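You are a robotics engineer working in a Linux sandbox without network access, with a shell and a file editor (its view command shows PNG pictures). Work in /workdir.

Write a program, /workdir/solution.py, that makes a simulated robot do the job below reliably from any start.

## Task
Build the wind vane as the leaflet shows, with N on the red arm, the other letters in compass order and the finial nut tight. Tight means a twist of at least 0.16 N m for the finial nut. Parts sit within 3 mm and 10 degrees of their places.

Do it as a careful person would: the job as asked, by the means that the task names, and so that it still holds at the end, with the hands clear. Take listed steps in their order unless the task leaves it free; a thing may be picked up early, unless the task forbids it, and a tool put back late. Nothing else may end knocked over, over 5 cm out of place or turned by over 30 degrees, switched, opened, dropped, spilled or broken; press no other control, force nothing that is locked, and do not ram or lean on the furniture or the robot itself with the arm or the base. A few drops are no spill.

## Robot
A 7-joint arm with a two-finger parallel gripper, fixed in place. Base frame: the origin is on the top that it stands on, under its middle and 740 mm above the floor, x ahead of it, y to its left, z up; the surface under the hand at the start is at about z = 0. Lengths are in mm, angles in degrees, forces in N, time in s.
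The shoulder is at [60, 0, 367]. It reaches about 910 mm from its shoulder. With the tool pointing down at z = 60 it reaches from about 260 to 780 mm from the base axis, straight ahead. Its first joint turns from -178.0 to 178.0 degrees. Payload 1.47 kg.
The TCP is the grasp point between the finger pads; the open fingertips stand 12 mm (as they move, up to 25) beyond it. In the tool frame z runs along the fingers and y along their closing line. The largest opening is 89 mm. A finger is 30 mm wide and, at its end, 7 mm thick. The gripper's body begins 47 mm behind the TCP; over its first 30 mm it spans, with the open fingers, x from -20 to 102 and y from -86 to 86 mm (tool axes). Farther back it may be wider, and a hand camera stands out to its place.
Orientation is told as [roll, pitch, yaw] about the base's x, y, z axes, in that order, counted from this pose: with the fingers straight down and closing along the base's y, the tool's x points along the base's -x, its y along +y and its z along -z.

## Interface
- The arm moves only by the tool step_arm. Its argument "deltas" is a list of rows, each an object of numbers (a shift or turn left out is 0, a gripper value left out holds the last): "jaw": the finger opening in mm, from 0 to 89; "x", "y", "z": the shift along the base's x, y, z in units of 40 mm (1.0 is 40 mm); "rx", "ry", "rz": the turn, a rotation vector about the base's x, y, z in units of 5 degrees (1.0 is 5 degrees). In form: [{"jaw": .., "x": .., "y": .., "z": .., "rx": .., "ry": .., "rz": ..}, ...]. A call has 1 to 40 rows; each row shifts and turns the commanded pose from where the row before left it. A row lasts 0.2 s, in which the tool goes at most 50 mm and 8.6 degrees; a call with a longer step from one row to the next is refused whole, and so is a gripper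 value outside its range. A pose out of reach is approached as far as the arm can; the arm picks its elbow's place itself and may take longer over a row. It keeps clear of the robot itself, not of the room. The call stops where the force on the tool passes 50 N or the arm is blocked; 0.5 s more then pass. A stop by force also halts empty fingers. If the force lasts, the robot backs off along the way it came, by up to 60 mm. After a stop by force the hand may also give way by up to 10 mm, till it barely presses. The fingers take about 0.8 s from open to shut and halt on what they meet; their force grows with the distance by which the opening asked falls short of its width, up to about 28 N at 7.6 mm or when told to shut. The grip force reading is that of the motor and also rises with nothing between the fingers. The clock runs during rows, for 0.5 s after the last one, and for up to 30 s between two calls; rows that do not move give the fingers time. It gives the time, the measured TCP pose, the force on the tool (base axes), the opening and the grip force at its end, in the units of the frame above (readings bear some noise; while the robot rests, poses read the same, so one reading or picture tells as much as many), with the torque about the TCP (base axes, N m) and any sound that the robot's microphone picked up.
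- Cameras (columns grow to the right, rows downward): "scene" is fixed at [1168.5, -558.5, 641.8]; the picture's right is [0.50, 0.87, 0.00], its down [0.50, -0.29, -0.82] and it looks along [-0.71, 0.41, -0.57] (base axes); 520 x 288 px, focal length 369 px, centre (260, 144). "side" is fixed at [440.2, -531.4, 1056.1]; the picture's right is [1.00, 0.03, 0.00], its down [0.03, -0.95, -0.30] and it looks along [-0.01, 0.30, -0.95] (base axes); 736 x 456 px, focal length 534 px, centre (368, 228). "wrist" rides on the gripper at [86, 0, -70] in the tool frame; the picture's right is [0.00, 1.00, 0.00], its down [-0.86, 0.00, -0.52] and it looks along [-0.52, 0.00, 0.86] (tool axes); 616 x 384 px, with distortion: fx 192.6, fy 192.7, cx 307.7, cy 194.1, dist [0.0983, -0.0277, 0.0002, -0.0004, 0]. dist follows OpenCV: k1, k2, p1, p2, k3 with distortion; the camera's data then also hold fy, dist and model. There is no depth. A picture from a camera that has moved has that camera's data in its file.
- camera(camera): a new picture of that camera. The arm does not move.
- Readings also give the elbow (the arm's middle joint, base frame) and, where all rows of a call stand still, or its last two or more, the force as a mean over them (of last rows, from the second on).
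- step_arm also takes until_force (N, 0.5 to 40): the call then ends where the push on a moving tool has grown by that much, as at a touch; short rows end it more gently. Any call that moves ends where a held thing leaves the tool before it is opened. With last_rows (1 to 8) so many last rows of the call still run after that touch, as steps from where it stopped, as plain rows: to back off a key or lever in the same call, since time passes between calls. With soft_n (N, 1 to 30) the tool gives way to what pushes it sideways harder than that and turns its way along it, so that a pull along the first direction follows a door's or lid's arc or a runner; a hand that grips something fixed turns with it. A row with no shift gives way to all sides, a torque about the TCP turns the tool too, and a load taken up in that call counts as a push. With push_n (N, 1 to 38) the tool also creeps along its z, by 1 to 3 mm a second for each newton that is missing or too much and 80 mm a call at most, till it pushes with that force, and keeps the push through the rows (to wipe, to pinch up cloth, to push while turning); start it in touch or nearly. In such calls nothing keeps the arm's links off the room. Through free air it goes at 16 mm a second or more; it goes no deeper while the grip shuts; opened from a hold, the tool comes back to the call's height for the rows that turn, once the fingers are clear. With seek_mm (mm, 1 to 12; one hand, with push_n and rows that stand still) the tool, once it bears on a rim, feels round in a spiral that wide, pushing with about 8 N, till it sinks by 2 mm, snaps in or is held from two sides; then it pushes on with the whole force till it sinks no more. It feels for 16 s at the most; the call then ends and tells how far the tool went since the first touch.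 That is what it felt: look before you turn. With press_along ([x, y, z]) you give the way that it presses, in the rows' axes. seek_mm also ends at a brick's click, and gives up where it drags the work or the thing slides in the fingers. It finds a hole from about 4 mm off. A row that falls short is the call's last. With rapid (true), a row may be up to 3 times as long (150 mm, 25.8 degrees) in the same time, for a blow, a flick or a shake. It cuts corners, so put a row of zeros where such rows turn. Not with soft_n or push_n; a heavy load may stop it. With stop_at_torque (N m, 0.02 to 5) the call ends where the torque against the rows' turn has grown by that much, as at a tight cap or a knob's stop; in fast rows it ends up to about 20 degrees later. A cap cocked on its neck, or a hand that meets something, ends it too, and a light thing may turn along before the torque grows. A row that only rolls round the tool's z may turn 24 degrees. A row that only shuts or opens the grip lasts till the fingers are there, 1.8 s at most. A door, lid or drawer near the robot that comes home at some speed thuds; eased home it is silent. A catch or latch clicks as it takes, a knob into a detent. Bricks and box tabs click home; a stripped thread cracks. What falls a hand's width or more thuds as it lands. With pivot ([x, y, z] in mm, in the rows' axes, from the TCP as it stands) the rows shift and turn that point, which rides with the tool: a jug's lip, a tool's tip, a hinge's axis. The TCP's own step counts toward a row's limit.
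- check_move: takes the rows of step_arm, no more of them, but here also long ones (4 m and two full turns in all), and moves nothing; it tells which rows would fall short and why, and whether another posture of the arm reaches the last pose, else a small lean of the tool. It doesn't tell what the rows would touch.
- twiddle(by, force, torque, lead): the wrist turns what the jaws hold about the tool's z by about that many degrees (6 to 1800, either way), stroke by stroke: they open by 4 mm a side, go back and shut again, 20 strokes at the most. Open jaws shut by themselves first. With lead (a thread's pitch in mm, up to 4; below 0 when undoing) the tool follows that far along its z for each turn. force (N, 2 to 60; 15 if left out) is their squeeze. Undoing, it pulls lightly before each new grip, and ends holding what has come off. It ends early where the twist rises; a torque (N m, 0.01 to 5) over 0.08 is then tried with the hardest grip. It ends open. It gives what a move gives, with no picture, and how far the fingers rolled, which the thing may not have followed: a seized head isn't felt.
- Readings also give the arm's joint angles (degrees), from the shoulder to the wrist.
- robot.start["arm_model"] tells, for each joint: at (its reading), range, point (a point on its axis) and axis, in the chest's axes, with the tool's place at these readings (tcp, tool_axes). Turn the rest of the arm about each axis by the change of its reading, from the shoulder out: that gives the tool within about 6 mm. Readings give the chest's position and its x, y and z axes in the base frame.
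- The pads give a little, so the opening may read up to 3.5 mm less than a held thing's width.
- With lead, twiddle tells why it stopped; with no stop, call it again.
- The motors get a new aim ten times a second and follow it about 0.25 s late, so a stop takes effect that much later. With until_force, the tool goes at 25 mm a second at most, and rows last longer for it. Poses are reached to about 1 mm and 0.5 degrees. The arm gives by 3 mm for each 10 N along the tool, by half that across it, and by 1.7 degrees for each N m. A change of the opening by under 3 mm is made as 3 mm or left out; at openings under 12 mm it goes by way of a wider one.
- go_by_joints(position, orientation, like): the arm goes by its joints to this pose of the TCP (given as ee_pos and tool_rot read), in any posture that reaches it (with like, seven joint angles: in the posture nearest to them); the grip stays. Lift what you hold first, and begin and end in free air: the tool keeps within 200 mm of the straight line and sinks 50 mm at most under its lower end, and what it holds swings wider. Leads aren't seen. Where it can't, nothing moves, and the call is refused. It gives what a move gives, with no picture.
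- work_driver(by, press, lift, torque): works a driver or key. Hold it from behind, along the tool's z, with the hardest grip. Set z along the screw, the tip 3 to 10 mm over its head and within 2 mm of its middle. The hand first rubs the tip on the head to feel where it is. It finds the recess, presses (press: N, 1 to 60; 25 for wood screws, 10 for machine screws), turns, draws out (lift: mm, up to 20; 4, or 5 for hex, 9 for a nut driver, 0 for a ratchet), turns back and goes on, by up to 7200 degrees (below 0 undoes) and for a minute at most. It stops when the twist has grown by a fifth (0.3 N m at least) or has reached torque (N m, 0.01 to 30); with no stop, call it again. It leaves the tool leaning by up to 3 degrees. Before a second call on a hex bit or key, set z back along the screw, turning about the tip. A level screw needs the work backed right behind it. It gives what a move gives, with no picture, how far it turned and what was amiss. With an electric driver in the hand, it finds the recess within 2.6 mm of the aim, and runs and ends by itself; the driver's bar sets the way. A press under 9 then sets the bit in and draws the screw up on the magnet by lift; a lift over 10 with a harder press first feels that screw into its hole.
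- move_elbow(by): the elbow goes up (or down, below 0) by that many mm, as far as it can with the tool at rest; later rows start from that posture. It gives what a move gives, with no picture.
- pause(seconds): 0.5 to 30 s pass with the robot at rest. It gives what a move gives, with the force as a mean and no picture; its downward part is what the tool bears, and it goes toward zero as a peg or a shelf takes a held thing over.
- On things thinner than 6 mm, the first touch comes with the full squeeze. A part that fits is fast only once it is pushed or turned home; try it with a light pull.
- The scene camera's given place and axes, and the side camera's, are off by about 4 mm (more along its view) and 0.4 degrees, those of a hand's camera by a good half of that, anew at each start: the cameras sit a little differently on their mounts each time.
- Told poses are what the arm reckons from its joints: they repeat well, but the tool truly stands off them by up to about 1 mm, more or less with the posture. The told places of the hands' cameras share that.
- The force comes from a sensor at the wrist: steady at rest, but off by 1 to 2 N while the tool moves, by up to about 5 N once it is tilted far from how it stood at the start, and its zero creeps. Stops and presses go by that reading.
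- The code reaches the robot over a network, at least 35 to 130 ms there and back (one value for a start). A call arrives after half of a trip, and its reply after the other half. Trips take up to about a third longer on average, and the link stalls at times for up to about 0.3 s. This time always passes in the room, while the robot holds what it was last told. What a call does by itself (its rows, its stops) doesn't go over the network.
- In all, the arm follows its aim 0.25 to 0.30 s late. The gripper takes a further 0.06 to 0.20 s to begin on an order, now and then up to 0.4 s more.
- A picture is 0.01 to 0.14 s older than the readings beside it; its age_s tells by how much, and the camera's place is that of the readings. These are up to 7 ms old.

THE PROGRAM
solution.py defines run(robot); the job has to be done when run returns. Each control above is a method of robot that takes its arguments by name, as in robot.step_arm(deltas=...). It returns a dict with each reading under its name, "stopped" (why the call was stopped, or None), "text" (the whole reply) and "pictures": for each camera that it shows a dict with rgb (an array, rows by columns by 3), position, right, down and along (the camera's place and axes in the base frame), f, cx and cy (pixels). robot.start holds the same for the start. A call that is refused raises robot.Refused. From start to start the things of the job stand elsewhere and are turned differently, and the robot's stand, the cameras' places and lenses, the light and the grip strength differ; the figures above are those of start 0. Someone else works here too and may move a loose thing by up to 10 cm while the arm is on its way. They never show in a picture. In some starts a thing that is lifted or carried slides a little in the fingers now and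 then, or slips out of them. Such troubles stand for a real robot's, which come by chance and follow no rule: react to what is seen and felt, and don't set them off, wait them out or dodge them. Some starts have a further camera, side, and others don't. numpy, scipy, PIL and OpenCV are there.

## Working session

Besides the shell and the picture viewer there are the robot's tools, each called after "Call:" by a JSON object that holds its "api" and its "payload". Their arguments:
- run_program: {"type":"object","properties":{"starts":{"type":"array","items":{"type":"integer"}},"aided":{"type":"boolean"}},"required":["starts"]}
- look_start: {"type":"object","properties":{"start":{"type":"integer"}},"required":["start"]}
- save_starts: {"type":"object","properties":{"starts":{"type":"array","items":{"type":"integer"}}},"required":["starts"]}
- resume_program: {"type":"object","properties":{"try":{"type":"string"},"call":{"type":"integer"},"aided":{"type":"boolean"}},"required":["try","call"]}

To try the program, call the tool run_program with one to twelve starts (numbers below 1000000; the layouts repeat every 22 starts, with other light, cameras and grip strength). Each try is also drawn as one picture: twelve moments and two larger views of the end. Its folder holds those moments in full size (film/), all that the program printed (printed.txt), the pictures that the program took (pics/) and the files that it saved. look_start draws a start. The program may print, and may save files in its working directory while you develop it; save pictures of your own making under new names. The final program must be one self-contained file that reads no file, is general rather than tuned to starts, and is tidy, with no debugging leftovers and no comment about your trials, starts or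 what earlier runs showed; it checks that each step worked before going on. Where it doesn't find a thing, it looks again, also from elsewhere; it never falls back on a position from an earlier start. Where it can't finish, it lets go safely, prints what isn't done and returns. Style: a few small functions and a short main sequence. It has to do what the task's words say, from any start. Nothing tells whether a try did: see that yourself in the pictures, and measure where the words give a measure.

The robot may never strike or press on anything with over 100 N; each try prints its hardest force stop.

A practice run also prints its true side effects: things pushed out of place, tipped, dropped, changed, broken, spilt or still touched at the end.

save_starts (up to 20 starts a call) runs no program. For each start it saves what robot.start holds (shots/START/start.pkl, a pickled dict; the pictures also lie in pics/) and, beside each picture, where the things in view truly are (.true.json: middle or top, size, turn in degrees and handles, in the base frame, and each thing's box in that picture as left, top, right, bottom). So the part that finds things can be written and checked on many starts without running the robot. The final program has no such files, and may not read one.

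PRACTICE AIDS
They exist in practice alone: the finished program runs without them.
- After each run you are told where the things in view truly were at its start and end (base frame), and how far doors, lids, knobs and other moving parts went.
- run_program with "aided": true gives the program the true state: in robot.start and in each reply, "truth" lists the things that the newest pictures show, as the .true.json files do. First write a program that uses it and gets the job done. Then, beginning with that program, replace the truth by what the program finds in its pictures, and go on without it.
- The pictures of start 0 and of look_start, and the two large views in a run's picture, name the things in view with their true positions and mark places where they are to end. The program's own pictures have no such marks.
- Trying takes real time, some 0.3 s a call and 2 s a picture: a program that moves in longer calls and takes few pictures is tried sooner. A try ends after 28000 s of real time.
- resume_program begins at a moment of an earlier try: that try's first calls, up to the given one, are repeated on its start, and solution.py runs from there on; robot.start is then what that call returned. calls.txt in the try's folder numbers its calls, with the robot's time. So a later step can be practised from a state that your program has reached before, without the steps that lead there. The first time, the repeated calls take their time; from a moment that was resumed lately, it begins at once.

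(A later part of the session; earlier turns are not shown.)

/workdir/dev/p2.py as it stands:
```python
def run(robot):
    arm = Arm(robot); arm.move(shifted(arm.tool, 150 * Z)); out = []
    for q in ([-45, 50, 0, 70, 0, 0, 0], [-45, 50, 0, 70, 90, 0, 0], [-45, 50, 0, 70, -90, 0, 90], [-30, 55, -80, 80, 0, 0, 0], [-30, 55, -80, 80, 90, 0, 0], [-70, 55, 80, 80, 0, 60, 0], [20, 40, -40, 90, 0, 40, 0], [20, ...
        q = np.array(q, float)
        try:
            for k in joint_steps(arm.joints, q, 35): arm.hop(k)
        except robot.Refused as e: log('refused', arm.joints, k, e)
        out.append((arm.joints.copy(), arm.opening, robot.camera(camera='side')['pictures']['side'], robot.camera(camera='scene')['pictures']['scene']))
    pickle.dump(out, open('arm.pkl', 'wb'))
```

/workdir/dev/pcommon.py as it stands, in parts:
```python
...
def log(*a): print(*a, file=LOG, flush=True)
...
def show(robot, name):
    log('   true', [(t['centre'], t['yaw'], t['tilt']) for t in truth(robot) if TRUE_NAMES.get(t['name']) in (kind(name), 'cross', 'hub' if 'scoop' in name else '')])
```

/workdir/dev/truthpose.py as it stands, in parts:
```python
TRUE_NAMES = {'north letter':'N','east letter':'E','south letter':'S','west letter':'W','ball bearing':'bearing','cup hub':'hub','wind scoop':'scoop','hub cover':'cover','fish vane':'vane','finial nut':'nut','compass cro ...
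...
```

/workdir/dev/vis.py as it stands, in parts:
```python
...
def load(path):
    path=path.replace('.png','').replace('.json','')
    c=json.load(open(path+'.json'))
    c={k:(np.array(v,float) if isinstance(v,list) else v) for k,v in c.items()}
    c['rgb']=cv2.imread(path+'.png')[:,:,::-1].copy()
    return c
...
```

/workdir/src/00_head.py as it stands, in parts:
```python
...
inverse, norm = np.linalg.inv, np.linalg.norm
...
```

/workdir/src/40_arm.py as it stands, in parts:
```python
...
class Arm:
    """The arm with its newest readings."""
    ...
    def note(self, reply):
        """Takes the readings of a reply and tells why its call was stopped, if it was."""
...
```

```bash
cd /workdir && cat src/20_reach.py src/30_grips.py src/35_seats.py src/40_arm.py
```

```text
# ---------------------------------------------------------------- the robot's shape and reach

SHOULDER = np.array([60, 0, 367.])
UPPER, FORE, HAND = np.array([(52.5, 0, 293), (-77.5, 0, 342.5), (-76, 0, 246.8)])
JOINT_MIN = np.array([-168, -100, -168, 36, -168, -88, -168])
JOINT_MAX = np.array([168, 100, 168, 174, 168, 135, 168])
DOWN = np.diag([-1., 1, -1])
STAND = np.vstack([skin(piece, 8) for piece in (
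    box((-148, 143), (-138, 223), (62, 108)), lathe((115, 0), (115, 70)),
    lathe((75, 100), (75, 420)) + (60, 0, 0), lathe((50, 100), (50, 900)) + (-110, 175, 0))])


def frames(q):
    """The poses of the seven joints in the postures q; the last is the tool's."""
    R, at, found = np.eye(3), SHOULDER, []
    for i, link in enumerate((0 * Z, 0 * Z, 0 * Z, UPPER, FORE, 0 * Z, HAND)):
        at = at + R @ link
        R = R @ spin(2 - i % 2, q[..., i] + 180 * (i == 6))
        found.append(pose(at, R))
    return np.stack(found, -3)


def postures(tool):
    """Postures that reach a pose, for many angles of the last joint."""
    q7 = np.arange(JOINT_MIN[6], JOINT_MAX[6], 3.)
    R6 = tool[:3, :3] @ spin(2, 180 - q7)
    span = tool[:3, 3] - R6 @ HAND - SHOULDER
    bend = ((span ** 2).sum(1) - UPPER @ UPPER - FORE @ FORE) / (2 * norm(UPPER) * norm(FORE))
    q4 = np.degrees(np.arccos(np.clip(bend, -1, 1)) + np.arccos(unit(UPPER) @ unit(FORE)))
    sin, _, cos = unit(spin(1, -q4) @ UPPER + FORE).T[..., None]
    u, y6 = unit(span), R6[:, :, 1]
    rise = (u * y6).sum(1, keepdims=True)
    across = unit(y6 - u * rise)
    share = -cos / sin * rise / np.sqrt(1.000001 - rise ** 2)
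    found = []
    for side, flip in product((1, -1), (1, -1)):
        aside = side * np.sqrt(np.clip(1 - share ** 2, 0, 1)) * np.cross(u, across)
        z4 = cos * u + sin * (share * across + aside)
        x4 = (u - cos * z4) / sin
        R4 = np.stack([x4, np.cross(z4, x4), z4], -1)
        R3, W = R4 @ spin(1, -q4), R4.swapaxes(1, 2) @ R6
        q1, q3 = np.arctan2(flip * R3[:, 1, 2], flip * R3[:, 0, 2]), np.arctan2(flip * R3[:, 2, 1], -flip * R3[:, 2, 0])
        q5, q6 = np.arctan2(-W[:, 0, 1], W[:, 1, 1]), np.arctan2(-W[:, 2, 0], W[:, 2, 2])
        q2 = flip * np.arccos(np.clip(R3[:, 2, 2], -1, 1))
        q = np.column_stack([*np.degrees([q1, q2, q3]), q4, *np.degrees([q5, q6]), q7])
        found.append(q[(abs(bend) < 1) & (abs(share[:, 0]) < 1) & (slack(q) > 0)])
    return np.vstack(found)


def slack(q):
    """How far the joints are from their limits."""
    return np.minimum(q - JOINT_MIN, JOINT_MAX - q).min(-1)


def in_reach(tools):
    x, y, z = np.moveaxis(apply(inverse(tools), SHOULDER[None])[..., 0, :], -1, 0)
    return np.hypot(np.hypot(x, y) + HAND[0], z + HAND[2]) < 640


def track(q, goal):
    """The postures that q turn into when the tool goes to a goal nearby with the least motion."""
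    for _ in range(3):
        F = frames(q)
        axes = np.stack([F[:, i, :3, 2 - i % 2] for i in range(7)], 1)
        J = np.dstack([np.cross(axes, F[:, 6:, :3, 3] - F[:, :, :3, 3]), 300 * axes])
        miss = np.hstack([goal[..., :3, 3] - F[:, 6, :3, 3], 300 * np.radians(turn_between(F[:, 6], goal))])
        q = q + np.degrees(J @ np.linalg.solve(J.swapaxes(1, 2) @ J + 25 * np.eye(6), miss[..., None]))[..., 0]
    return q


def tip(opening):
    """How far the fingertips stand beyond the TCP."""
    return np.sqrt(55 ** 2 - (opening / 2 - 9) ** 2) - 29.6


def balls(x, y, z, radius):
    return np.array([(*at, radius) for at in product(x, y, z)], float)


BODY = np.vstack([
    balls((-4, 4), (-32, -16, 0, 16, 32), [-67], 20), balls([0], (-16, 16), (-105, -130, -155, -180), 42),
    balls([-44], [0], (-100, -115), 22), balls([90], [0], [-83], 30), balls([60], [0], [-108], 22)])
LINKS = {2: np.vstack([balls([0], [0], [190], 68), balls([52], (-35, 35), [293], 70)]),
         3: np.vstack([balls([-77], [0], (40, 90, 140), 58), balls([-30], [-65], (0, 40, 80), 58)]),
         4: np.vstack([balls([0], [0], (-165, -125, -40, 0), 54), balls([0], [-55], (-110, -70, -30, 5), 52)]),
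         6: balls([0], [0], (-215, -250, -280), 52)}


@cache
def hand_balls(opening):
    """The hand as balls in the tool's frame: rows of x, y, z and radius."""
    side, end, both = opening / 2, tip(opening), np.array([-1, 1])
    return np.vstack([
        BODY, balls(np.linspace(-12.5, 12.5, 6), both * (side + 3.5), end - 3.5 - 5 * np.arange(8), 3.5),
        balls((-3, 3), both * (side + 6.5), end - 17.5 - 7 * np.arange(5), 6.5),
        balls([0], both * (side + 20), [end - 56], 15), balls([0], both * (0.7 * side + 41), (end - 68, end - 85), 15)])


def load_balls(name, held):
    points = thinned(apply(held, surface(name)), 7)
    return np.column_stack([points, np.full(len(points), 2)])


class Space:
    """The free room among some things, above a floor."""

    def __init__(self, things, floor=0, stand=STAND):
        self.tree = cKDTree(np.vstack([stand, *[apply(T, surface(name)) for name, T in things.items()]]))
        self.floor = floor

    def room(self, poses, shape):
        """The gap round a shape of balls, for each of its poses; it is told up to 20 mm."""
        gaps = np.full(poses.shape[:-2], 20.)
        for group in filter(len, (shape[shape[:, 3] < 10], shape[shape[:, 3] >= 10])):
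            centres = apply(poses, group[:, :3])
            near = self.tree.query(centres, distance_upper_bound=group[:, 3].max() + 20)[0]
            gaps = np.minimum(gaps, (np.minimum(near, centres[..., 2] - self.floor) - group[:, 3]).min(-1))
        return gaps

    def arm_room(self, q):
        F = frames(q)
        upper_arm = apply(F[..., 2, :, :], LINKS[2][:, :3])[..., None, :]
        body = apply(F[..., 6, :, :], BODY[::3, :3])[..., None, :, :]
        return np.min([norm(upper_arm - body, axis=-1).min((-1, -2)) - 140,
                       *[self.room(F[..., i, :, :], shape) for i, shape in LINKS.items()]], 0)

    def whole_room(self, q, shape):
        return np.minimum(self.arm_room(q), self.room(frames(q)[..., 6, :, :], shape))

    def ways(self, *path):
        """The postures from which the arm can follow a path, and how awkward each one is."""
        first = q = postures(path[0])
        ease = slack(q)
        for A, B in zip(path, path[1:] + path[-1:]):
            for goal in between(A, B, 30, 10) if len(q) else ():
                q = track(q, goal)
                ease = np.where(gap(frames(q)[:, 6], goal)[0] < 0.5, np.minimum(ease, slack(q)), 0)
            good = (ease > 0) & (self.arm_room(q) > 10)
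            first, q, ease = first[good], q[good], ease[good]
        good = self.arm_room(first) > 10
        first, ease = first[good], ease[good]
        return first, 6 * np.maximum(20 - ease, 0) + 1.5 * np.maximum(abs(first[:, 1]) - 70, 0)


def joint_steps(a, b, degrees):
    """Evenly spaced postures from a (left out) to b."""
    count = int((abs(b - a) * (1, 1, 1, 1, 0.7, 0.7, 0.5)).max() / degrees) + 1
    return np.linspace(a, b, count + 1)[1:]


def route(space, shape, start, goals, awkward):
    """Postures that lead from start to one of the goals by free, straight moves of the joints."""
    weights = np.array([1.2, 1.5, 1, 1, 0.7, 0.7, 0.4])
    best = np.argsort(norm((goals - start) * weights, axis=1) + awkward)[:36:3]
    layers = [np.vstack([start, goals[best]])]
    for _ in range(5):
        layers.append(track(layers[-1], shifted(frames(layers[-1])[:, 6], 45 * Z)))
    mixed = layers[3][0] + RANDOM.random((300, 1)) * (RANDOM.choice(layers[3][1:], 300) - layers[3][0])
    vias = np.vstack([*layers[1:], mixed + RANDOM.normal(0, 22, mixed.shape)])
    nodes = np.vstack([layers[0], vias[(slack(vias) > -5) & (space.whole_room(vias, shape) > 18)]])
    margin = np.minimum(space.whole_room(nodes, shape) - 1.5, 12)
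    lengths = norm((nodes[:, None] - nodes) * weights, axis=2) + 20
    checked = set()
    for _ in range(400):
        far, before = dijkstra(lengths, indices=0, return_predecessors=True)
        path = [1 + np.argmin(far[1:1 + len(best)] + awkward[best])]
        if np.isinf(far[path[0]]):
            break
        while path[0]:
            path.insert(0, before[path[0]])
        for a, b in set(zip(path, path[1:])) - checked:
            checked.add((a, b))
            steps = joint_steps(nodes[a], nodes[b], 1.2)
            if any((space.whole_room(part, shape) < min(margin[[a, b]])).any() for part in (steps[::-6], steps)):
                lengths[a, b] = 0
        if lengths[path[:-1], path[1:]].all():
            return nodes[path]
    raise Trouble('no free way for the arm')


# ---------------------------------------------------------------- ways to hold and to move a part

Hold = namedtuple('Hold', 'tool width opening cost')
Plan = namedtuple('Plan', 'hold place')


def round_sites(height, width, depths, cost=0):
    return [(height * Z, spin(2, a) @ Y, width, depths, cost) for a in range(0, 180, 15)]


# Where a part can be pinched: middle, closing line, width, how deep the pads go (best first), cost.
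SITES = {
    **dict.fromkeys('NESW', [(34 * Z, Y, 5.5, (14, 9, 4), 0), (10 * Z, Y, 18, (6, 4), 10), (10 * Z, X, 30, (6, 4), 15)]),
    'bearing': round_sites(5.2, 26, (3.5,)),
    'hub': round_sites(5.2, 54, (3.5,)),
    'scoop': [(7 * Z, Y, 15, (5, 3.5), 0), (7 * Z, Z, 14, (5, 3.5), 0),
              *[((52, -5.5, 19), spin(1, a) @ X, 35.6, (7, 5.5, 4), 15) for a in (0, 12, 24, 60, 90, 120, 150)]],
    'cover': round_sites(19, 19, (8, 5)) + round_sites(2, 54, (7, 3.5), 30),
    'vane': [(12 * Z, Y, 20, (8, 4), 0), (11 * Z, Z, 22, (6, 4), 20)],
    'nut': round_sites(10, 28, (6, 4)),
}
ENTRY = {**dict.fromkeys('NESW', 10), 'scoop': 12}
HOVER = 45


@cache
def holds(part):
    """All holds of a kind of part in which only the pads touch it, as arrays."""
    own, found = Space({part: pose()}, -np.inf, np.empty((0, 3))), []
    for middle, across, width, depths, cost in SITES[part]:
        ahead = unit(np.cross(across, np.cross(across, Z + 1e-6 * X)))
        for sign, side, depth in product((1, -1), (0, -6, 6, -10, 10, -12.5, 12.5), depths):
            axes = np.column_stack([np.cross(sign * across, ahead), sign * across, ahead])
            tools = pose(middle, axes @ spin(1, np.arange(0, 360, 10))) @ pose((side, 0, depth - tip(width)))
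            tools = tools[own.room(tools, hand_balls(width + 3)) > 1]
            found += [(T, width, width + 12, cost + abs(side) + 2 * (depths[0] - depth)) for T in tools]
    return Hold(*map(np.array, zip(*found)))


def lean(tools):
    return np.degrees(np.arccos(np.clip(-tools[..., 2, 2], -1, 1)))


def pose_cost(tools):
    """Low for a tool that stands steeply, with level pads and its camera above; endless out of reach."""
    cost = lean(tools) ** 2 / 120 + 25 * abs(tools[..., 2, 1]) + 30 * np.maximum(-tools[..., 2, 0], 0)
    return np.where(in_reach(tools) & (lean(tools) < 72), cost, np.inf)


def squeeze_cost(space, tools, options):
    """Low for holds with room for the hand, both open and shut; endless for those without."""
    cost = np.full(len(tools), np.inf)
    for width, opening in set(zip(options.width, options.opening)):
        rows = np.flatnonzero(options.width == width)
        for shape, least in ((BODY, 5), (hand_balls(width), 1), (hand_balls(opening), 1)):
            room = space.room(tools[rows], shape)
            rows, room = rows[room > least], room[room > least]
        cost[rows] = 5 * np.maximum(5 - room, 0)
    return cost


def some(options, rows):
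    return Hold(*[column[rows] for column in options])


def pick_path(tool):
    return backed(tool, HOVER), tool, shifted(tool, HOVER * Z)


def place_path(tool, drop):
    return shifted(tool, drop * Z), tool, backed(tool, HOVER)


def pick_options(space, name, lying):
    """The holds that the hand has room for where the part lies."""
    options = holds(kind(name))
    options = some(options, np.isfinite(pose_cost(lying @ options.tool)))
    tools = lying @ options.tool
    options = options._replace(cost=options.cost + pose_cost(tools) + squeeze_cost(space, tools, options))
    return some(options, np.isfinite(options.cost))


def plans(space, options, lying, places, extra, drop):
    """Yields pairs of a hold and a place that the arm can manage, the best first."""
    @cache
    def pickable(row):
        return len(space.ways(*pick_path(lying @ options.tool[row]))[0])

    cost = options.cost[:, None] + pose_cost(places @ options.tool[:, None]) + extra
    order = np.argsort(cost, axis=None)[:np.isfinite(cost).sum()]
    for first in range(0, min(len(order), 30000), 1000):
        rows, spots = np.unravel_index(order[first:first + 1000], cost.shape)
        tools = places[spots] @ options.tool[rows]
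        total = cost[rows, spots] + squeeze_cost(space, tools, some(options, rows))
        for i in np.argsort(total)[:min(np.isfinite(total).sum(), 60)]:
            path, hold = place_path(tools[i], drop), some(options, rows[i])
            swept = np.array(between(*path[:2], 10, 10) + between(*path[1:], 10, 10))
            if (space.room(swept, hand_balls(hold.opening)).min() > 1 and pickable(rows[i])
                    and len(space.ways(*path)[0])):
                yield Plan(hold, places[spots[i]])


HEIGHTS = {'bearing': 48, 'hub': 58, 'cover': 80, 'vane': 110, 'nut': 132}


def seats(things, name):
    """The poses in which a part may end, and a cost for those that the leaflet does not show."""
    cross = things['cross']
    if name in TABS:
        turns = yawed([0, 180] if name == 'W' else [0])
        return cross @ pose((*np.multiply(TABS[name], TAB_RADIUS), ARM_TOP)) @ turns, 0
    if kind(name) == 'scoop':
        pegs = things['hub'] @ yawed(PEG_ANGLES) @ pose((PEG_RADIUS, 0, 8))
        others = np.array([T for other, T in things.items() if other != name])
        return np.array([peg for peg in pegs if gap(peg, others)[0].min() > 10]), 0
    turns = np.arange(0, 360, 30)
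    extra = {'hub': 60 * (turns % 120 > 0), 'vane': 60 * (turns > 0)}.get(name, 0)
    return cross @ pose(HEIGHTS[name] * Z, spin(2, turns)), extra


def drop_of(name):
    """From how far above its seat a part is lowered."""
    return 10 + (MAST_TOP - HEIGHTS[name] if name in HEIGHTS else ENTRY[kind(name)])


# ---------------------------------------------------------------- driving the arm

class Arm:
    """The arm with its newest readings."""

    def __init__(self, robot):
        self.robot = robot
        self.note(robot.start)

    def note(self, reply):
        """Takes the readings of a reply and tells why its call was stopped, if it was."""
        turn = Rotation.from_euler('xyz', reply['tool_rot'], degrees=True).as_matrix()
        self.tool = pose(reply['ee_pos'], turn @ DOWN)
        self.joints = np.array(reply['joint angles'])
        self.opening, self.force = reply['gripper_width'], np.array(reply['wrist_force'])
        self.reply = reply
        return reply['stopped']

    def rows(self, goal, step):
        count = min(len(between(self.tool, goal, step, 6)), 40)
        change = np.r_[(goal - self.tool)[:3, 3] / 40, turn_between(self.tool, goal) / 5] / count
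        return [dict(zip(('x', 'y', 'z', 'rx', 'ry', 'rz'), change.tolist()))] * count

    def move(self, goal, step=20, **options):
        """Goes straight to a pose."""
        return self.note(self.robot.step_arm(deltas=self.rows(goal, step), **options))

    def jaws(self, opening):
        return self.note(self.robot.step_arm(deltas=[{'jaw': float(min(opening, 89))}]))

    def hop(self, q):
        """Goes by the joints to a posture nearby."""
        goal = frames(q)[6]
        angles = Rotation.from_matrix(goal[:3, :3] @ DOWN).as_euler('xyz', degrees=True)
        return self.note(self.robot.go_by_joints(position=goal[:3, 3].tolist(), orientation=angles.tolist(),
                                                 like=q.tolist()))

    def travel(self, space, shape, *path):
        """Goes round everything to the start of a path, in a posture that can follow it."""
        goals, awkward = space.ways(*path)
        nodes = route(space, shape, self.joints, goals, awkward)
        for a, b in zip(nodes, nodes[1:]):
            for q in joint_steps(a, b, 45):
                stop = self.hop(q)
                if stop:
                    raise Trouble(stop)
```

```bash
cd /workdir && for f in dev/p1.py dev/pcommon.py dev/truthpose.py dev/lib.py dev/build.sh dev/vis.py dev/ovl.py dev/sheet.py; do echo "#### $f"; cat $f; done
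```

```text
#### dev/p1.py
def go(arm, d):
    n = int(norm(d) / 4) + 1
    return arm.note(arm.robot.step_arm(deltas=[dict(zip('xyz', (np.array(d) / 40 / n).tolist()))] * n + [{}, {}]))
def sink(arm, zero, ref, most, fine):
    stuck = 0
    for k in range(60):
        f = arm.force - zero; z = arm.tool[2, 3] - ref[2, 3]
        cap = 2 if z > fine or z < 6 else min(12, z - 4)
        go(arm, (*np.clip(0.15 * f[:2], -1.5, 1.5), -np.clip((most - f[2]) * .4, 0, 2) * cap / 2)); state(arm, '  step', ref)
        stuck = stuck + 1 if z - (arm.tool[2, 3] - ref[2, 3]) < 0.2 and f[2] > most - 3 else 0
        if stuck > 1 or z < -3: break
def travel(arm, space, shape, *path):
    for attempt in range(4):
        nodes = route(space, shape, arm.joints, *space.ways(*path))
        try:
            for a, b in zip(nodes, nodes[1:]):
                for q in joint_steps(a, b, 45 / (1 + attempt)):
                    stop = arm.hop(q)
                    if stop: raise Trouble(stop)
            return
        except arm.robot.Refused as e:
            log('REFUSED', arm.joints.tolist(), q.round(1).tolist(), frames(np.linspace(arm.joints, q, 5))[:, 6, :3, 3].round().tolist())

def run(robot):
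    arm = Arm(robot)
    arm.move(shifted(arm.tool, 150 * Z)); seen = truth(robot)
    for d in ((0, -200, 0), (0, 350, 0)):
        arm.move(shifted(arm.tool, d), 40); seen += truth(robot)
    th = true_poses({(t['name'], tuple(t['centre'])): t for t in seen}.values()); log(list(th))
    for name in ['N', 'E', 'W', 'S', 'bearing', 'hub', 'scoop 1', 'scoop 2', 'scoop 3', 'cover', 'vane', 'nut']:
        now = true_poses(truth(robot))
        for k, T in now.items():
            if kind(k) != 'scoop' and (k in ('cross', 'hub', name) or k not in th): th[k] = T
        if name not in th: continue
        sp = Space({k: v for k, v in th.items() if k != name})
        op = pick_options(sp, name, th[name])
        if name == 'nut': op = some(op, (op.tool[:, 2, 2] < -.999) & (norm(op.tool[:, :2, 3], axis=1) < .1))
        pl, ex = seats(th, name)
        p = next(plans(sp, op, th[name], pl, ex, drop_of(name)), None) if len(op.cost) else None
        if p is None: log(name, 'NO PLAN'); continue
        g, pt = th[name] @ p.hold.tool, p.place @ p.hold.tool
        log('=====', name, p.hold.width, round(lean(g)), round(lean(pt)))
        path = pick_path(g)
        arm.jaws(p.hold.opening)
        travel(arm, Space(th), hand_balls(p.hold.opening), *path); snap(arm, name + ' hover')
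        arm.move(g, 8, until_force=5); snap(arm, name + ' around')
        arm.jaws(0); state(arm, 'shut', g); held = inverse(arm.tool) @ th[name]; held[1, 3] = inverse(p.hold.tool)[1, 3]
        arm.move(path[2], 10); state(arm, 'lift', g); snap(arm, name + ' lifted', held)
        if arm.opening < 2: continue
        pt = p.place @ inverse(held); path = place_path(pt, drop_of(name))
        travel(arm, sp, np.vstack([hand_balls(p.hold.width), load_balls(name, held)]), *path)
        snap(arm, name + ' above', held); show(robot, name)
        stop = arm.move(shifted(path[0], -6 * Z), 3); go(arm, (0, 0, 0)); zero = arm.force.copy(); state(arm, 'near', pt); snap(arm, name + ' near', held)
        stop = arm.move(shifted(pt, -2 * Z), 4, until_force=2.5); state(arm, 'touch', pt); show(robot, name)
        if name == 'nut':
            for k in range(4):
                arm.note(robot.twiddle(by=360 if k == 0 else 720, force=15, torque=0.22, lead=2)); state(arm, 'twiddle', pt); log(arm.reply['text'][-900:]); show(robot, name)
        elif name == 'bearing':
            for k in range(3): go(arm, (*np.clip(0.15 * (arm.force - zero)[:2], -1.5, 1.5), -1.3)); state(arm, '  start', pt)
            top = (arm.tool @ held)[:3, 3] + 10 * Z
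            arm.jaws(38); arm.move(shifted(arm.tool, 14 * Z)); arm.jaws(13)
            corner = np.array([-12.5 * np.sign(arm.tool[2, 0]), 0, tip(13) - 3.5])
            T = pose(top + 3.5 * Z - arm.tool[:3, :3] @ corner, arm.tool[:3, :3]); ref = shifted(T, (58 - top[2]) * Z)
            arm.move(shifted(T, 1 * Z)); go(arm, (0, 0, 0)); state(arm, 'over', ref)
            sink(arm, arm.force.copy(), ref, 38, 82); arm.move(shifted(arm.tool, 18 * Z), 4); arm.jaws(30)
        else:
            if name not in TABS: sink(arm, zero, pt, 10, drop_of(name) - 26)
            show(robot, name)
            arm.jaws(p.hold.opening); state(arm, 'open', pt)
        arm.move(backed(arm.tool, HOVER), 10, until_force=8); state(arm, 'back', pt); snap(arm, name + ' done'); show(robot, name)
        th[name] = p.place
        pickle.dump(PICS, open('pics.pkl', 'wb'))
#### dev/pcommon.py

import pickle
LOG = open('log.txt', 'w')
def log(*a): print(*a, file=LOG, flush=True)
np.set_printoptions(precision=2, suppress=True, linewidth=200)
PICS = []
def snap(arm, tag, held=None):
    r = arm.robot.camera(camera='wrist')
    PICS.append(dict(tag=tag, pic=r['pictures']['wrist'], tool=arm.tool.copy(), opening=arm.opening, truth=r['truth'], held=held))
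def truth(robot):
    out = {}
    for cam in ('scene', 'wrist'):
        for t in robot.camera(camera=cam)['truth']: out[(t['name'], tuple(t['centre']))] = t
    return list(out.values())
def state(arm, tag, ref=None):
    log(f'{tag:14s} t={arm.reply["clock"]:.0f}', arm.tool[:3, 3] - (0 if ref is None else ref[:3, 3]), 'F', arm.force, 'w', arm.opening, (arm.reply['stopped'] or '')[:70])
def show(robot, name):
    log('   true', [(t['centre'], t['yaw'], t['tilt']) for t in truth(robot) if TRUE_NAMES.get(t['name']) in (kind(name), 'cross', 'hub' if 'scoop' in name else '')])

#### dev/truthpose.py
TRUE_NAMES = {'north letter':'N','east letter':'E','south letter':'S','west letter':'W','ball bearing':'bearing','cup hub':'hub','wind scoop':'scoop','hub cover':'cover','fish vane':'vane','finial nut':'nut','compass cross':'cross','leaflet':'leaflet','cup board':'board','vane rest':'rest'}
def true_poses(things):
    out = {}; k = 0
    for t in things:
        n = TRUE_NAMES.get(t['name'])
        if n is None: continue
        pts = np.vstack(PIECES[n]); mid = (pts.min(0) + pts.max(0)) / 2
        if n == 'board': mid = np.array([0, 0, 10.])
        R = spin(2, t['yaw'])
        if n == 'scoop':
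            k += 1; n = f'scoop {k}'
            if t['tilt'] > 60:
                ext = t['foot_top_z'][1] - t['foot_top_z'][0]
                R = R @ (spin(0, 90) if ext < 23 else spin(1, -(ext - 20) / 77 * 57.3) @ spin(0, -90))
        if n == 'vane': R = R @ spin(1, t['tilt'])
        out[n] = pose(np.array(t['centre']) - R @ mid, R)
    return out
#### dev/lib.py
import sys,glob,pickle,time,json
sys.path.insert(0,'/workdir/dev')
for _f in sorted(glob.glob('/workdir/src/*.py')): exec(compile(open(_f).read(),_f,'exec'))
exec(compile(open('/workdir/dev/truthpose.py').read(),'truthpose','exec'))
from truth import things as saved_things
np.set_printoptions(precision=2,suppress=True,linewidth=200)
def save(p,im): cv2.imwrite(p,np.ascontiguousarray(im[:,:,::-1]))
#### dev/build.sh
#!/bin/bash
# usage: build.sh [extra files appended]
cd /workdir; cat src/*.py "$@" > solution.py; python -m py_compile solution.py; rm -rf __pycache__; wc -l solution.py
#### dev/vis.py
import numpy as np, cv2, json
def load(path):
    path=path.replace('.png','').replace('.json','')
    c=json.load(open(path+'.json'))
    c={k:(np.array(v,float) if isinstance(v,list) else v) for k,v in c.items()}
    c['rgb']=cv2.imread(path+'.png')[:,:,::-1].copy()
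    return c
def project(c,P):
    d=np.asarray(P,float)-c['position']
    z=d@c['along']; x=d@c['right']/z; y=d@c['down']/z
    if 'dist' in c:
        k1,k2,p1,p2,k3=c['dist']; r2=x*x+y*y
        g=1+k1*r2+k2*r2*r2+k3*r2**3
        x,y=x*g+2*p1*x*y+p2*(r2+2*x*x), y*g+p1*(r2+2*y*y)+2*p2*x*y
    return np.stack([c['f']*x+c['cx'],c.get('fy',c['f'])*y+c['cy']],-1)
def warp(c,o,u,v,w,h,s):
    """plane picture: centre o, axes u (right), v (up), size w x h mm, s px/mm"""
    a=(np.arange(int(w*s))+.5)/s-w/2; b=h/2-(np.arange(int(h*s))+.5)/s
    P=np.asarray(o,float)+a[None,:,None]*np.asarray(u,float)+b[:,None,None]*np.asarray(v,float)
    uv=project(c,P).astype(np.float32)
    return cv2.remap(c['rgb'],uv[...,0],uv[...,1],cv2.INTER_CUBIC)
def save(p,im): cv2.imwrite(p,np.ascontiguousarray(im[:,:,::-1]))
#### dev/ovl.py
import sys,pickle; sys.path.insert(0,'/workdir/dev')
from vis import *
for f in ['00_head','10_shapes']: exec(open(f'/workdir/src/{f}.py').read())
def overlay(c,items,zoom=4,pad=15,gamma=.7,box_=None,size=None):
    uv=[project(c,apply(T,p)) for ps,T in items for p in ps]
    a=np.vstack(uv); lo=np.floor(a.min(0)-pad); hi=np.ceil(a.max(0)+pad)
    lo=np.maximum(lo,0); hi=np.minimum(hi,c['rgb'].shape[1::-1])
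    if size: 
        zoom=min(size[0]/(hi[0]-lo[0]),size[1]/(hi[1]-lo[1]))
    else: size=tuple(((hi-lo)*zoom).astype(int))
    M=np.array([[zoom,0,-lo[0]*zoom],[0,zoom,-lo[1]*zoom]])
    im=cv2.warpAffine((255*(c['rgb']/255.)**gamma).astype(np.uint8),M,size,flags=cv2.INTER_CUBIC)
    for ps,T in items:
        for p in ps:
            P=apply(T,p); h=cv2.convexHull(project(c,P).astype(np.float32),returnPoints=False)[:,0]
            Q=np.vstack([np.linspace(P[i],P[j],8) for i,j in zip(h,np.roll(h,-1))])
            cv2.polylines(im,[((project(c,Q)-lo)*zoom*16).astype(np.int32)],True,(255,0,255),1,cv2.LINE_AA,4)
    return im
#### dev/sheet.py
import sys,pickle; sys.path.insert(0,'/workdir/dev')
from vis import *
def grid(im,w,h,s,step=10):
    im=im.copy()
    for k in range(-200,201,step):
        x=int(round((k+w/2)*s)); y=int(round((h/2-k)*s))
        for yy in range(-200,201,step):
            cv2.circle(im,(x,int(round((h/2-yy)*s))),1,(255,0,255) if k==0 or yy==0 else (0,255,0),-1)
        cv2.putText(im,str(k),(x-8,10),0,.35,(255,255,0)); cv2.putText(im,str(k),(0,y+3),0,.35,(255,255,0))
    return im
def tile(e,off,w,h,s,gamma=0.7):
    n,k,p,R,c=e
    o=p+R[:,2]*off; d=o-c['position']; d/=np.linalg.norm(d)
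    v=-R[:,2] if k!='under' else R[:,0]
    v=v-d*np.dot(v,d); v/=np.linalg.norm(v); u=np.cross(d,v)
    im=warp(c,o,u,v,w,h,s)
    return grid((255*(im/255.)**gamma).astype(np.uint8),w,h,s)
```

View /workdir/start0/pics/000_side.png

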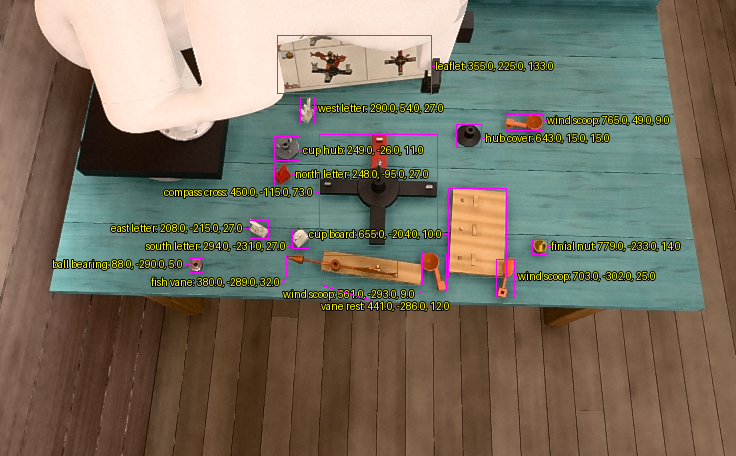

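```bash
cd /workdir && ls runs/019_start18 runs/019_start18/film runs/019_start5 shots/5 shots/5/pics; cat shots/5/pics/*scene.true.json | head -c 3000; cat dev/truth.py
```

```text
runs/019_start18:
calls.txt
film
film.png
log.txt
pics
pics.pkl
printed.txt
solution.py

runs/019_start18/film:
00_0s.png
01_26s.png
02_62s.png
03_87s.png
04_112s.png
05_186s.png
06_200s.png
07_237s.png
08_263s.png
09_286s.png
10_314s.png
11_316s.png

runs/019_start5:
calls.txt
film
film.png
log.txt
pics
pics.pkl
printed.txt
solution.py

shots/5:
pics
start.pkl

shots/5/pics:
000_scene.json
000_scene.png
000_scene.true.json
000_side.json
000_side.png
000_side.true.json
000_wrist.json
000_wrist.png
000_wrist.true.json
{"time_s": 0.0, "things": [{"name": "north letter", "centre": [25.0, -222.0, 27.0], "size": [30.0, 18.0, 54.0], "yaw": -62.0, "tilt": 0, "foot_top_z": [0.0, 54.0], "box": [211, 104, 219, 118]}, {"name": "east letter", "centre": [83.0, -278.0, 27.0], "size": [30.0, 18.0, 54.0], "yaw": 91.0, "tilt": 0, "foot_top_z": [0.0, 54.0], "box": [205, 115, 214, 129]}, {"name": "south letter", "centre": [120.0, -173.0, 27.0], "size": [30.0, 18.0, 53.0], "yaw": 109.0, "tilt": 0, "foot_top_z": [0.0, 53.0], "box": [233, 112, 241, 125]}, {"name": "west letter", "centre": [95.0, -327.0, 27.0], "size": [37.0, 18.0, 54.0], "yaw": -10.0, "tilt": 0, "foot_top_z": [0.0, 54.0], "box": [197, 119, 204, 135]}, {"name": "ball bearing", "centre": [261.0, -62.0, 5.0], "size": [26.0, 26.0, 10.0], "yaw": 100.0, "tilt": 0, "foot_top_z": [0.0, 10.0], "box": [276, 127, 282, 133]}, {"name": "cup hub", "centre": [113.0, -393.0, 11.0], "size": [54.0, 54.0, 22.0], "yaw": 10.0, "tilt": 0, "foot_top_z": [0.0, 22.0], "box": [180, 133, 194, 144]}, {"name": "wind scoop", "centre": [660.0, -101.0, 9.0], "size": [77.0, 20.0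, 37.0], "yaw": -60.0, "tilt": 90, "foot_top_z": [-4.0, 22.0], "box": [333, 181, 345, 199]}, {"name": "wind scoop", "centre": [592.0, -268.0, 21.0], "size": [77.0, 20.0, 37.0], "yaw": 80.0, "tilt": 90, "foot_top_z": [8.0, 34.0], "box": [277, 189, 298, 206]}, {"name": "wind scoop", "centre": [632.0, -396.0, 9.0], "size": [77.0, 20.0, 37.0], "yaw": -44.0, "tilt": 90, "foot_top_z": [-4.0, 22.0], "box": [253, 213, 265, 234]}, {"name": "hub cover", "centre": [752.0, -44.0, 15.0], "size": [54.0, 54.0, 30.0], "yaw": 125.0, "tilt": 0, "foot_top_z": [0.0, 30.0], "box": [365, 195, 383, 210]}, {"name": "fish vane", "centre": [320.0, -379.0, 32.0], "size": [222.0, 20.0, 40.0], "yaw": -175.0, "tilt": 0, "foot_top_z": [12.0, 52.0], "box": [199, 148, 234, 182]}, {"name": "finial nut", "centre": [509.0, -295.0, 14.0], "size": [28.0, 28.0, 28.0], "yaw": -148.0, "tilt": 0, "foot_top_z": [0.0, 28.0], "box": [261, 183, 270, 192]}, {"name": "vane rest", "centre": [356.0, -381.0, 12.0], "size": [200.0, 40.0, 24.0], "yaw": -3.0, "tilt": 0, "foot_top_z": [0.0, 24.0], "box": [203, 154, 239, 193]}, {"name": "compass cross", "centre": [350.0, -215.0, 73.0], "size": [246.0, 246.0, 146.0], "yaw": 0.0, "tilt": 0, "foot_top_z": [0.0, 146.0], "box": [228, 123, 289, 176]}]}import json,glob
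def things(n):
    out={}
    for f in sorted(glob.glob(f'/workdir/shots/{n}/pics/*.true.json')):
        for t in json.load(open(f))['things']: out[(t['name'],tuple(t['centre']))]=t
    return list(out.values())
```

View /workdir/runs/019_start18/film.png

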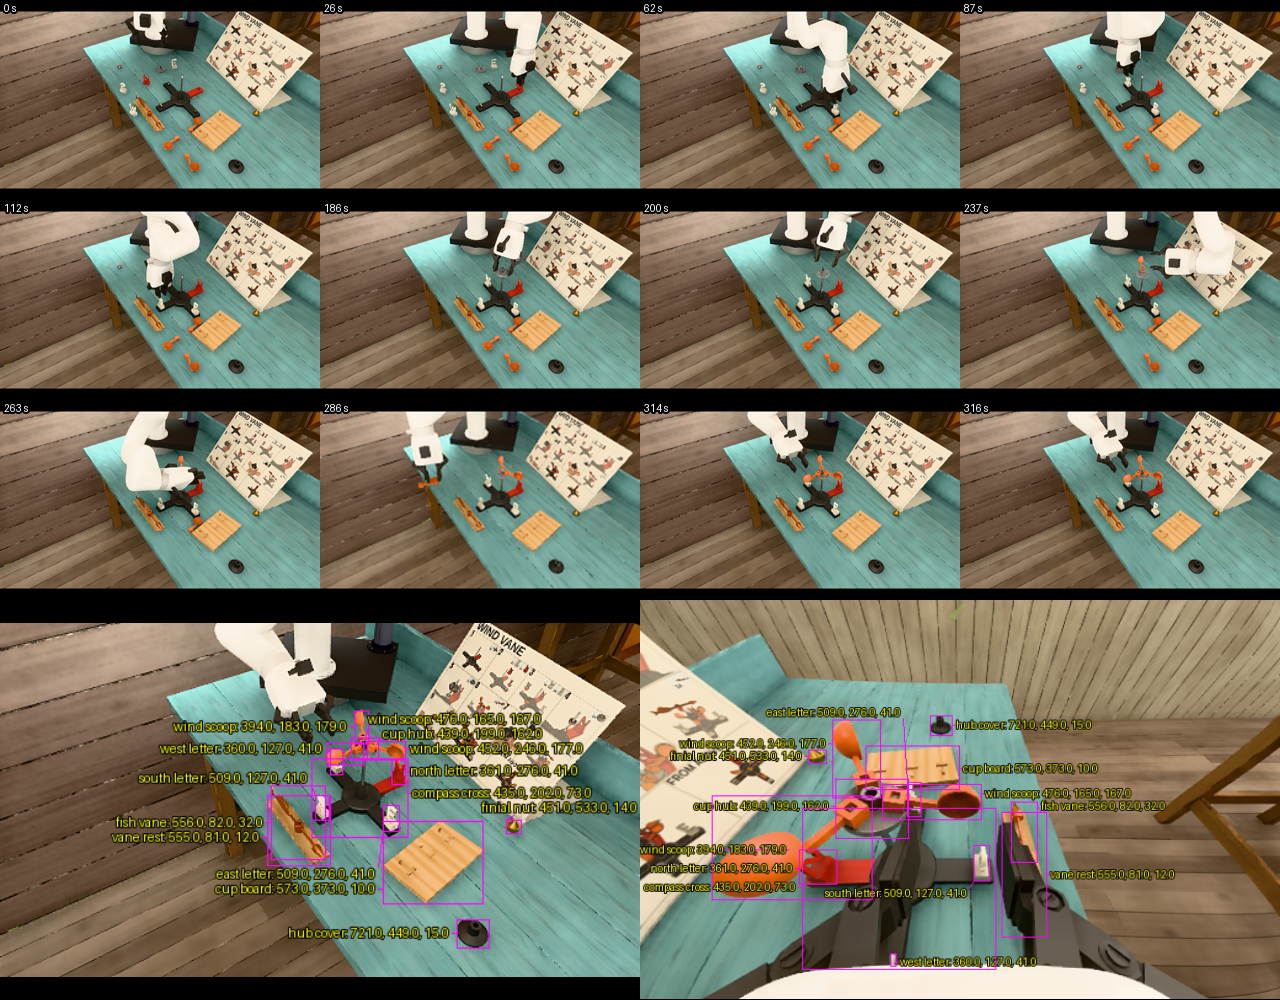

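```bash
cd /workdir && cat runs/019_start18/printed.txt | tail -30; cat runs/019_start18/calls.txt | sed -n 95,150p
```

```text
95 83.5 s camera
96 83.6 s camera
97 84.8 s step_arm
98 87.2 s step_arm
99 87.2 s camera
100 87.3 s camera
101 87.3 s camera
102 87.4 s camera
103 87.5 s camera
104 89.3 s step_arm
105 91.3 s go_by_joints
106 93.1 s go_by_joints
107 93.1 s camera
108 95.5 s step_arm
109 95.6 s camera
110 96.8 s step_arm
111 98.4 s step_arm
112 98.5 s camera
113 100.8 s go_by_joints
114 102.8 s go_by_joints
115 103.7 s go_by_joints
116 103.7 s camera
117 103.8 s camera
118 103.8 s camera
119 105.0 s step_arm
120 106.2 s step_arm
121 106.3 s camera
122 107.6 s step_arm
123 107.7 s camera
124 107.7 s camera
125 107.8 s camera
126 107.8 s camera
127 108.8 s step_arm
128 111.2 s step_arm
129 111.3 s camera
130 111.4 s camera
131 111.4 s camera
132 111.5 s camera
133 111.6 s camera
134 113.7 s step_arm
135 115.5 s go_by_joints
136 117.2 s go_by_joints
137 118.8 s go_by_joints
138 118.9 s camera
139 121.4 s step_arm
140 121.4 s camera
141 122.6 s step_arm
142 124.2 s step_arm
143 124.3 s camera
144 126.4 s go_by_joints
145 128.6 s go_by_joints
146 130.4 s go_by_joints
147 130.4 s camera
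148 130.5 s camera
149 130.6 s camera
150 131.6 s step_arm
```

```bash
cd /workdir
cat > /tmp/a.py <<'E'
exec(open('/workdir/dev/lib.py').read())
for n in range(22):
    th=saved_things(n); d={t['name']:t for t in th}
    P=np.array([t['centre'][:2] for t in th if t['name'] in TRUE_NAMES and t['name']!='leaflet'])
    az=np.degrees(np.arctan2(P[:,1],P[:,0]-60)); r=np.hypot(P[:,1],P[:,0]-60)
    s=pickle.load(open(f'shots/{n}/start.pkl','rb'))
    print(n,len(P),'cross',d['compass cross']['centre'][:2],d['compass cross']['yaw'],'az',az.min().round(),az.max().round(),'r',r.min().round(),r.max().round(),'leaf',d.get('leaflet',{}).get('centre'),d.get('leaflet',{}).get('yaw'),np.round(s['ee_pos']),np.round(s['tool_rot']),list(s['pictures']))
E
python /tmp/a.py
```

```text
0 15 cross [450.0, -115.0] 0.0 az -84.0 13.0 r 191.0 756.0 leaf [355.0, 225.0, 133.0] 9.0 [534.  28. 242.] [ 0. -0. -0.] ['scene', 'wrist', 'side']
1 15 cross [450.0, -135.0] -180.0 az -82.0 6.0 r 185.0 755.0 leaf [478.0, -471.0, 133.0] -175.0 [ 298. -269.  273.] [0. 0. 0.] ['scene', 'wrist', 'side']
2 15 cross [506.0, -201.0] 135.0 az -47.0 24.0 r 178.0 844.0 leaf None None [444.  41. 318.] [0. 0. 0.] ['scene', 'wrist', 'side']
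3 15 cross [550.0, -135.0] -180.0 az -70.0 9.0 r 211.0 760.0 leaf [568.0, -468.0, 133.0] 177.0 [454. -95. 313.] [ 0. -0.  0.] ['scene', 'wrist', 'side']
4 14 cross [484.0, 293.0] -135.0 az -1.0 57.0 r 155.0 764.0 leaf [755.0, 64.0, 133.0] -136.0 [457.  73. 306.] [0. 0. 0.] ['scene', 'wrist', 'side']
5 14 cross [350.0, -215.0] 0.0 az -99.0 -4.0 r 183.0 696.0 leaf None None [ 177. -316.  256.] [0. 0. 0.] ['scene', 'wrist', 'side']
6 15 cross [343.0, -223.0] -45.0 az -94.0 18.0 r 135.0 747.0 leaf None None [ 153. -446.  255.] [0. 0. 0.] ['scene', 'wrist', 'side']
7 14 cross [470.0, 166.0] 45.0 az -14.0 51.0 r 235.0 770.0 leaf [232.0, 400.0, 133.0] 37.0 [332. 272. 307.] [-0.  0.  0.] ['scene', 'wrist', 'side']
8 14 cross [435.0, 202.0] 45.0 az -26.0 56.0 r 120.0 785.0 leaf [190.0, 444.0, 133.0] 40.0 [264. 310. 250.] [0. 0. 0.] ['scene', 'wrist', 'side']
9 14 cross [550.0, -35.0] -180.0 az -45.0 28.0 r 223.0 804.0 leaf [576.0, -373.0, 133.0] 175.0 [ 404. -285.  340.] [ 0. -0. -0.] ['scene', 'wrist', 'side']
10 14 cross [435.0, 131.0] 45.0 az -50.0 45.0 r 214.0 772.0 leaf None None [452. -98. 304.] [0. 0. 0.] ['scene', 'wrist', 'side']
11 13 cross [364.0, 60.0] 45.0 az -75.0 43.0 r 174.0 674.0 leaf [249.0, 366.0, 133.0] 69.0 [244. 318. 343.] [ 0.  0. -0.] ['scene', 'wrist', 'side']
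12 15 cross [550.0, -135.0] -180.0 az -68.0 10.0 r 255.0 831.0 leaf None None [525.  51. 245.] [0. 0. 0.] ['scene', 'wrist', 'side']
13 13 cross [550.0, 165.0] 180.0 az -19.0 38.0 r 124.0 802.0 leaf [571.0, -186.0, 133.0] -180.0 [ 519. -124.  270.] [0. 0. 0.] ['scene', 'wrist', 'side']
14 15 cross [550.0, -35.0] -180.0 az -52.0 22.0 r 212.0 833.0 leaf None None [369. 131. 322.] [0. 0. 0.] ['scene', 'wrist', 'side']
15 15 cross [550.0, -35.0] -180.0 az -57.0 28.0 r 235.0 837.0 leaf [643.0, -372.0, 133.0] -178.0 [463. -16. 262.] [ 0. -0.  0.] ['scene', 'wrist', 'side']
16 14 cross [470.0, 166.0] 45.0 az -13.0 52.0 r 147.0 788.0 leaf None None [ 437. -154.  315.] [0. 0. 0.] ['scene', 'wrist', 'side']
17 14 cross [399.0, 166.0] 45.0 az -26.0 62.0 r 159.0 727.0 leaf None None [462. -36. 331.] [ 0. -0.  0.] ['scene', 'wrist', 'side']
18 15 cross [435.0, 202.0] 45.0 az -36.0 54.0 r 192.0 799.0 leaf None None [457.  74. 303.] [0. 0. 0.] ['scene', 'wrist', 'side']Traceback (most recent call last):
  File "/tmp/a.py", line 7, in <module>
    print(n,len(P),'cross',d['compass cross']['centre'][:2],d['compass cross']['yaw'],'az',az.min().round(),az.max().round(),'r',r.min().round(),r.max().round(),'leaf',d.get('leaflet',{}).get('centre'),d.get('leaflet',{}).get('yaw'),np.round(s['ee_pos']),np.round(s['tool_rot']),list(s['pictures']))
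                           ~^^^^^^^^^^^^^^^^^
KeyError: 'compass cross'
```

```bash
cd /workdir && python - <<'E'
exec(open('/workdir/dev/lib.py').read())
P=pickle.load(open('runs/019_start18/pics.pkl','rb'))
for p in P:
    if p['tag'].startswith('bearing'): print(p['tag'],p['tool'][:3,3],None if p['held'] is None else (p['tool']@p['held'])[:3,3])
p=[p for p in P if p['tag']=='bearing near'][0]
open('dev/p2.py','w').write('HELD=np.array(%r)\n'%p['held'].tolist()+'''
def go(arm, d):
    n = int(norm(d) / 4) + 1
    return arm.note(arm.robot.step_arm(deltas=[dict(zip('xyz', (np.array(d) / 40 / n).tolist()))] * n + [{}, {}]))
def at(arm): return (arm.tool @ HELD)[:3, 3]
def run(robot):
    arm = Arm(robot)
    for off in [(3,0),(2.2,0),(1.5,0),(-3,0),(-2.2,0),(-1.5,0),(0,2.5),(0,1.5),(0,-2.5),(0,-1.5),(.7,0),(-.7,0),(0,0)]:
        aim = np.array([435., 202, 148]) + (*off, 0)
        go(arm, (0, 0, max(aim[2] - at(arm)[2], 0)))
        for k in range(3): go(arm, aim - at(arm))
        zero = arm.force.copy(); log('==', off, at(arm) - (435, 202, 146), zero)
        for k in range(12):
            f = arm.force - zero
            go(arm, (*(0.15 * f[:2] + 0.5 * (aim - at(arm))[:2]), -0.8))
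            log('   ', at(arm) - (435, 202, 146), arm.force - zero, np.array(arm.reply['moment']))
            if (arm.force - zero)[2] > 7: break
        show(robot, 'bearing')
        go(arm, (0, 0, 3))
''')
E
dev/build.sh dev/truthpose.py dev/pcommon.py dev/p2.py
```

```text
bearing hover [ 244.4 -153.6   69.8] None
bearing around [ 266.9 -152.3   29.4] None
bearing lifted [ 267.3 -151.5   76. ] [ 267.62 -151.47   46.6 ]
bearing above [434.7 202.3 184.9] [434.58 202.21 155.5 ]
bearing near [435.6 202.3 180.1] [435.71 202.2  150.7 ]
bearing done [436.4 224.4 219.8] None
587 solution.py
```

Call:
{"api": "resume_program", "payload": {"try": "runs/019_start18", "call": 146, "aided": true}}

```text
start 18: the program ran to its end; ended at 321 s after 182 calls; force stops 0; side effects: wv bearing is still touched; picture: runs/020_start18/film.png
truly, at the start (base frame, mm): north letter middle [362.0, 22.0, 27.0], turned 89.0 degrees; east letter middle [207.0, 128.0, 27.0], turned 124.0 degrees; south letter middle [440.0, -70.0, 27.0], turned -104.0 degrees; west letter middle [564.0, 18.0, 27.0], turned -120.0 degrees; ball bearing middle [267.0, -152.0, 5.0], turned 5.0 degrees; cup hub middle [241.0, 63.0, 11.0], turned 21.0 degrees; wind scoop middle [684.0, 211.0, 9.0], turned -44.0 degrees; wind scoop middle [745.0, 296.0, 9.0], turned 27.0 degrees; wind scoop middle [570.0, 280.0, 9.0], turned 141.0 degrees; hub cover middle [721.0, 449.0, 15.0], turned 108.0 degrees; fish vane middle [556.0, 82.0, 32.0], turned 45.0 degrees; finial nut middle [451.0, 533.0, 14.0], turned -152.0 degrees; vane rest middle [555.0, 81.0, 12.0], turned 45.0 degrees; compass cross middle [435.0, 202.0, 73.0], turned 45.0 degrees; cup board middle [573.0, 373.0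, 10.0], turned 55.0 degrees
truly, at the end (base frame, mm): north letter middle [361.0, 276.0, 41.0], turned 45.0 degrees; east letter middle [510.0, 276.0, 41.0], turned 45.0 degrees; south letter middle [509.0, 127.0, 41.0], turned 45.0 degrees; west letter middle [360.0, 127.0, 41.0], turned 45.0 degrees; ball bearing middle [435.0, 202.0, 150.0], turned -105.0 degrees; cup hub middle [241.0, 63.0, 11.0], turned 21.0 degrees; wind scoop middle [684.0, 211.0, 9.0], turned -44.0 degrees; wind scoop middle [745.0, 296.0, 9.0], turned 27.0 degrees; wind scoop middle [570.0, 280.0, 9.0], turned 141.0 degrees; hub cover middle [721.0, 449.0, 15.0], turned 108.0 degrees; fish vane middle [556.0, 82.0, 32.0], turned 45.0 degrees; finial nut middle [451.0, 533.0, 14.0], turned -152.0 degrees; compass cross middle [435.0, 202.0, 73.0], turned 45.0 degrees; vane rest middle [555.0, 81.0, 12.0], turned 45.0 degrees; cup board middle [573.0, 373.0, 10.0], turned 55.0 degrees; leaflet middle [212.0, 494.0, 133.0], turned 38.0 degrees
```

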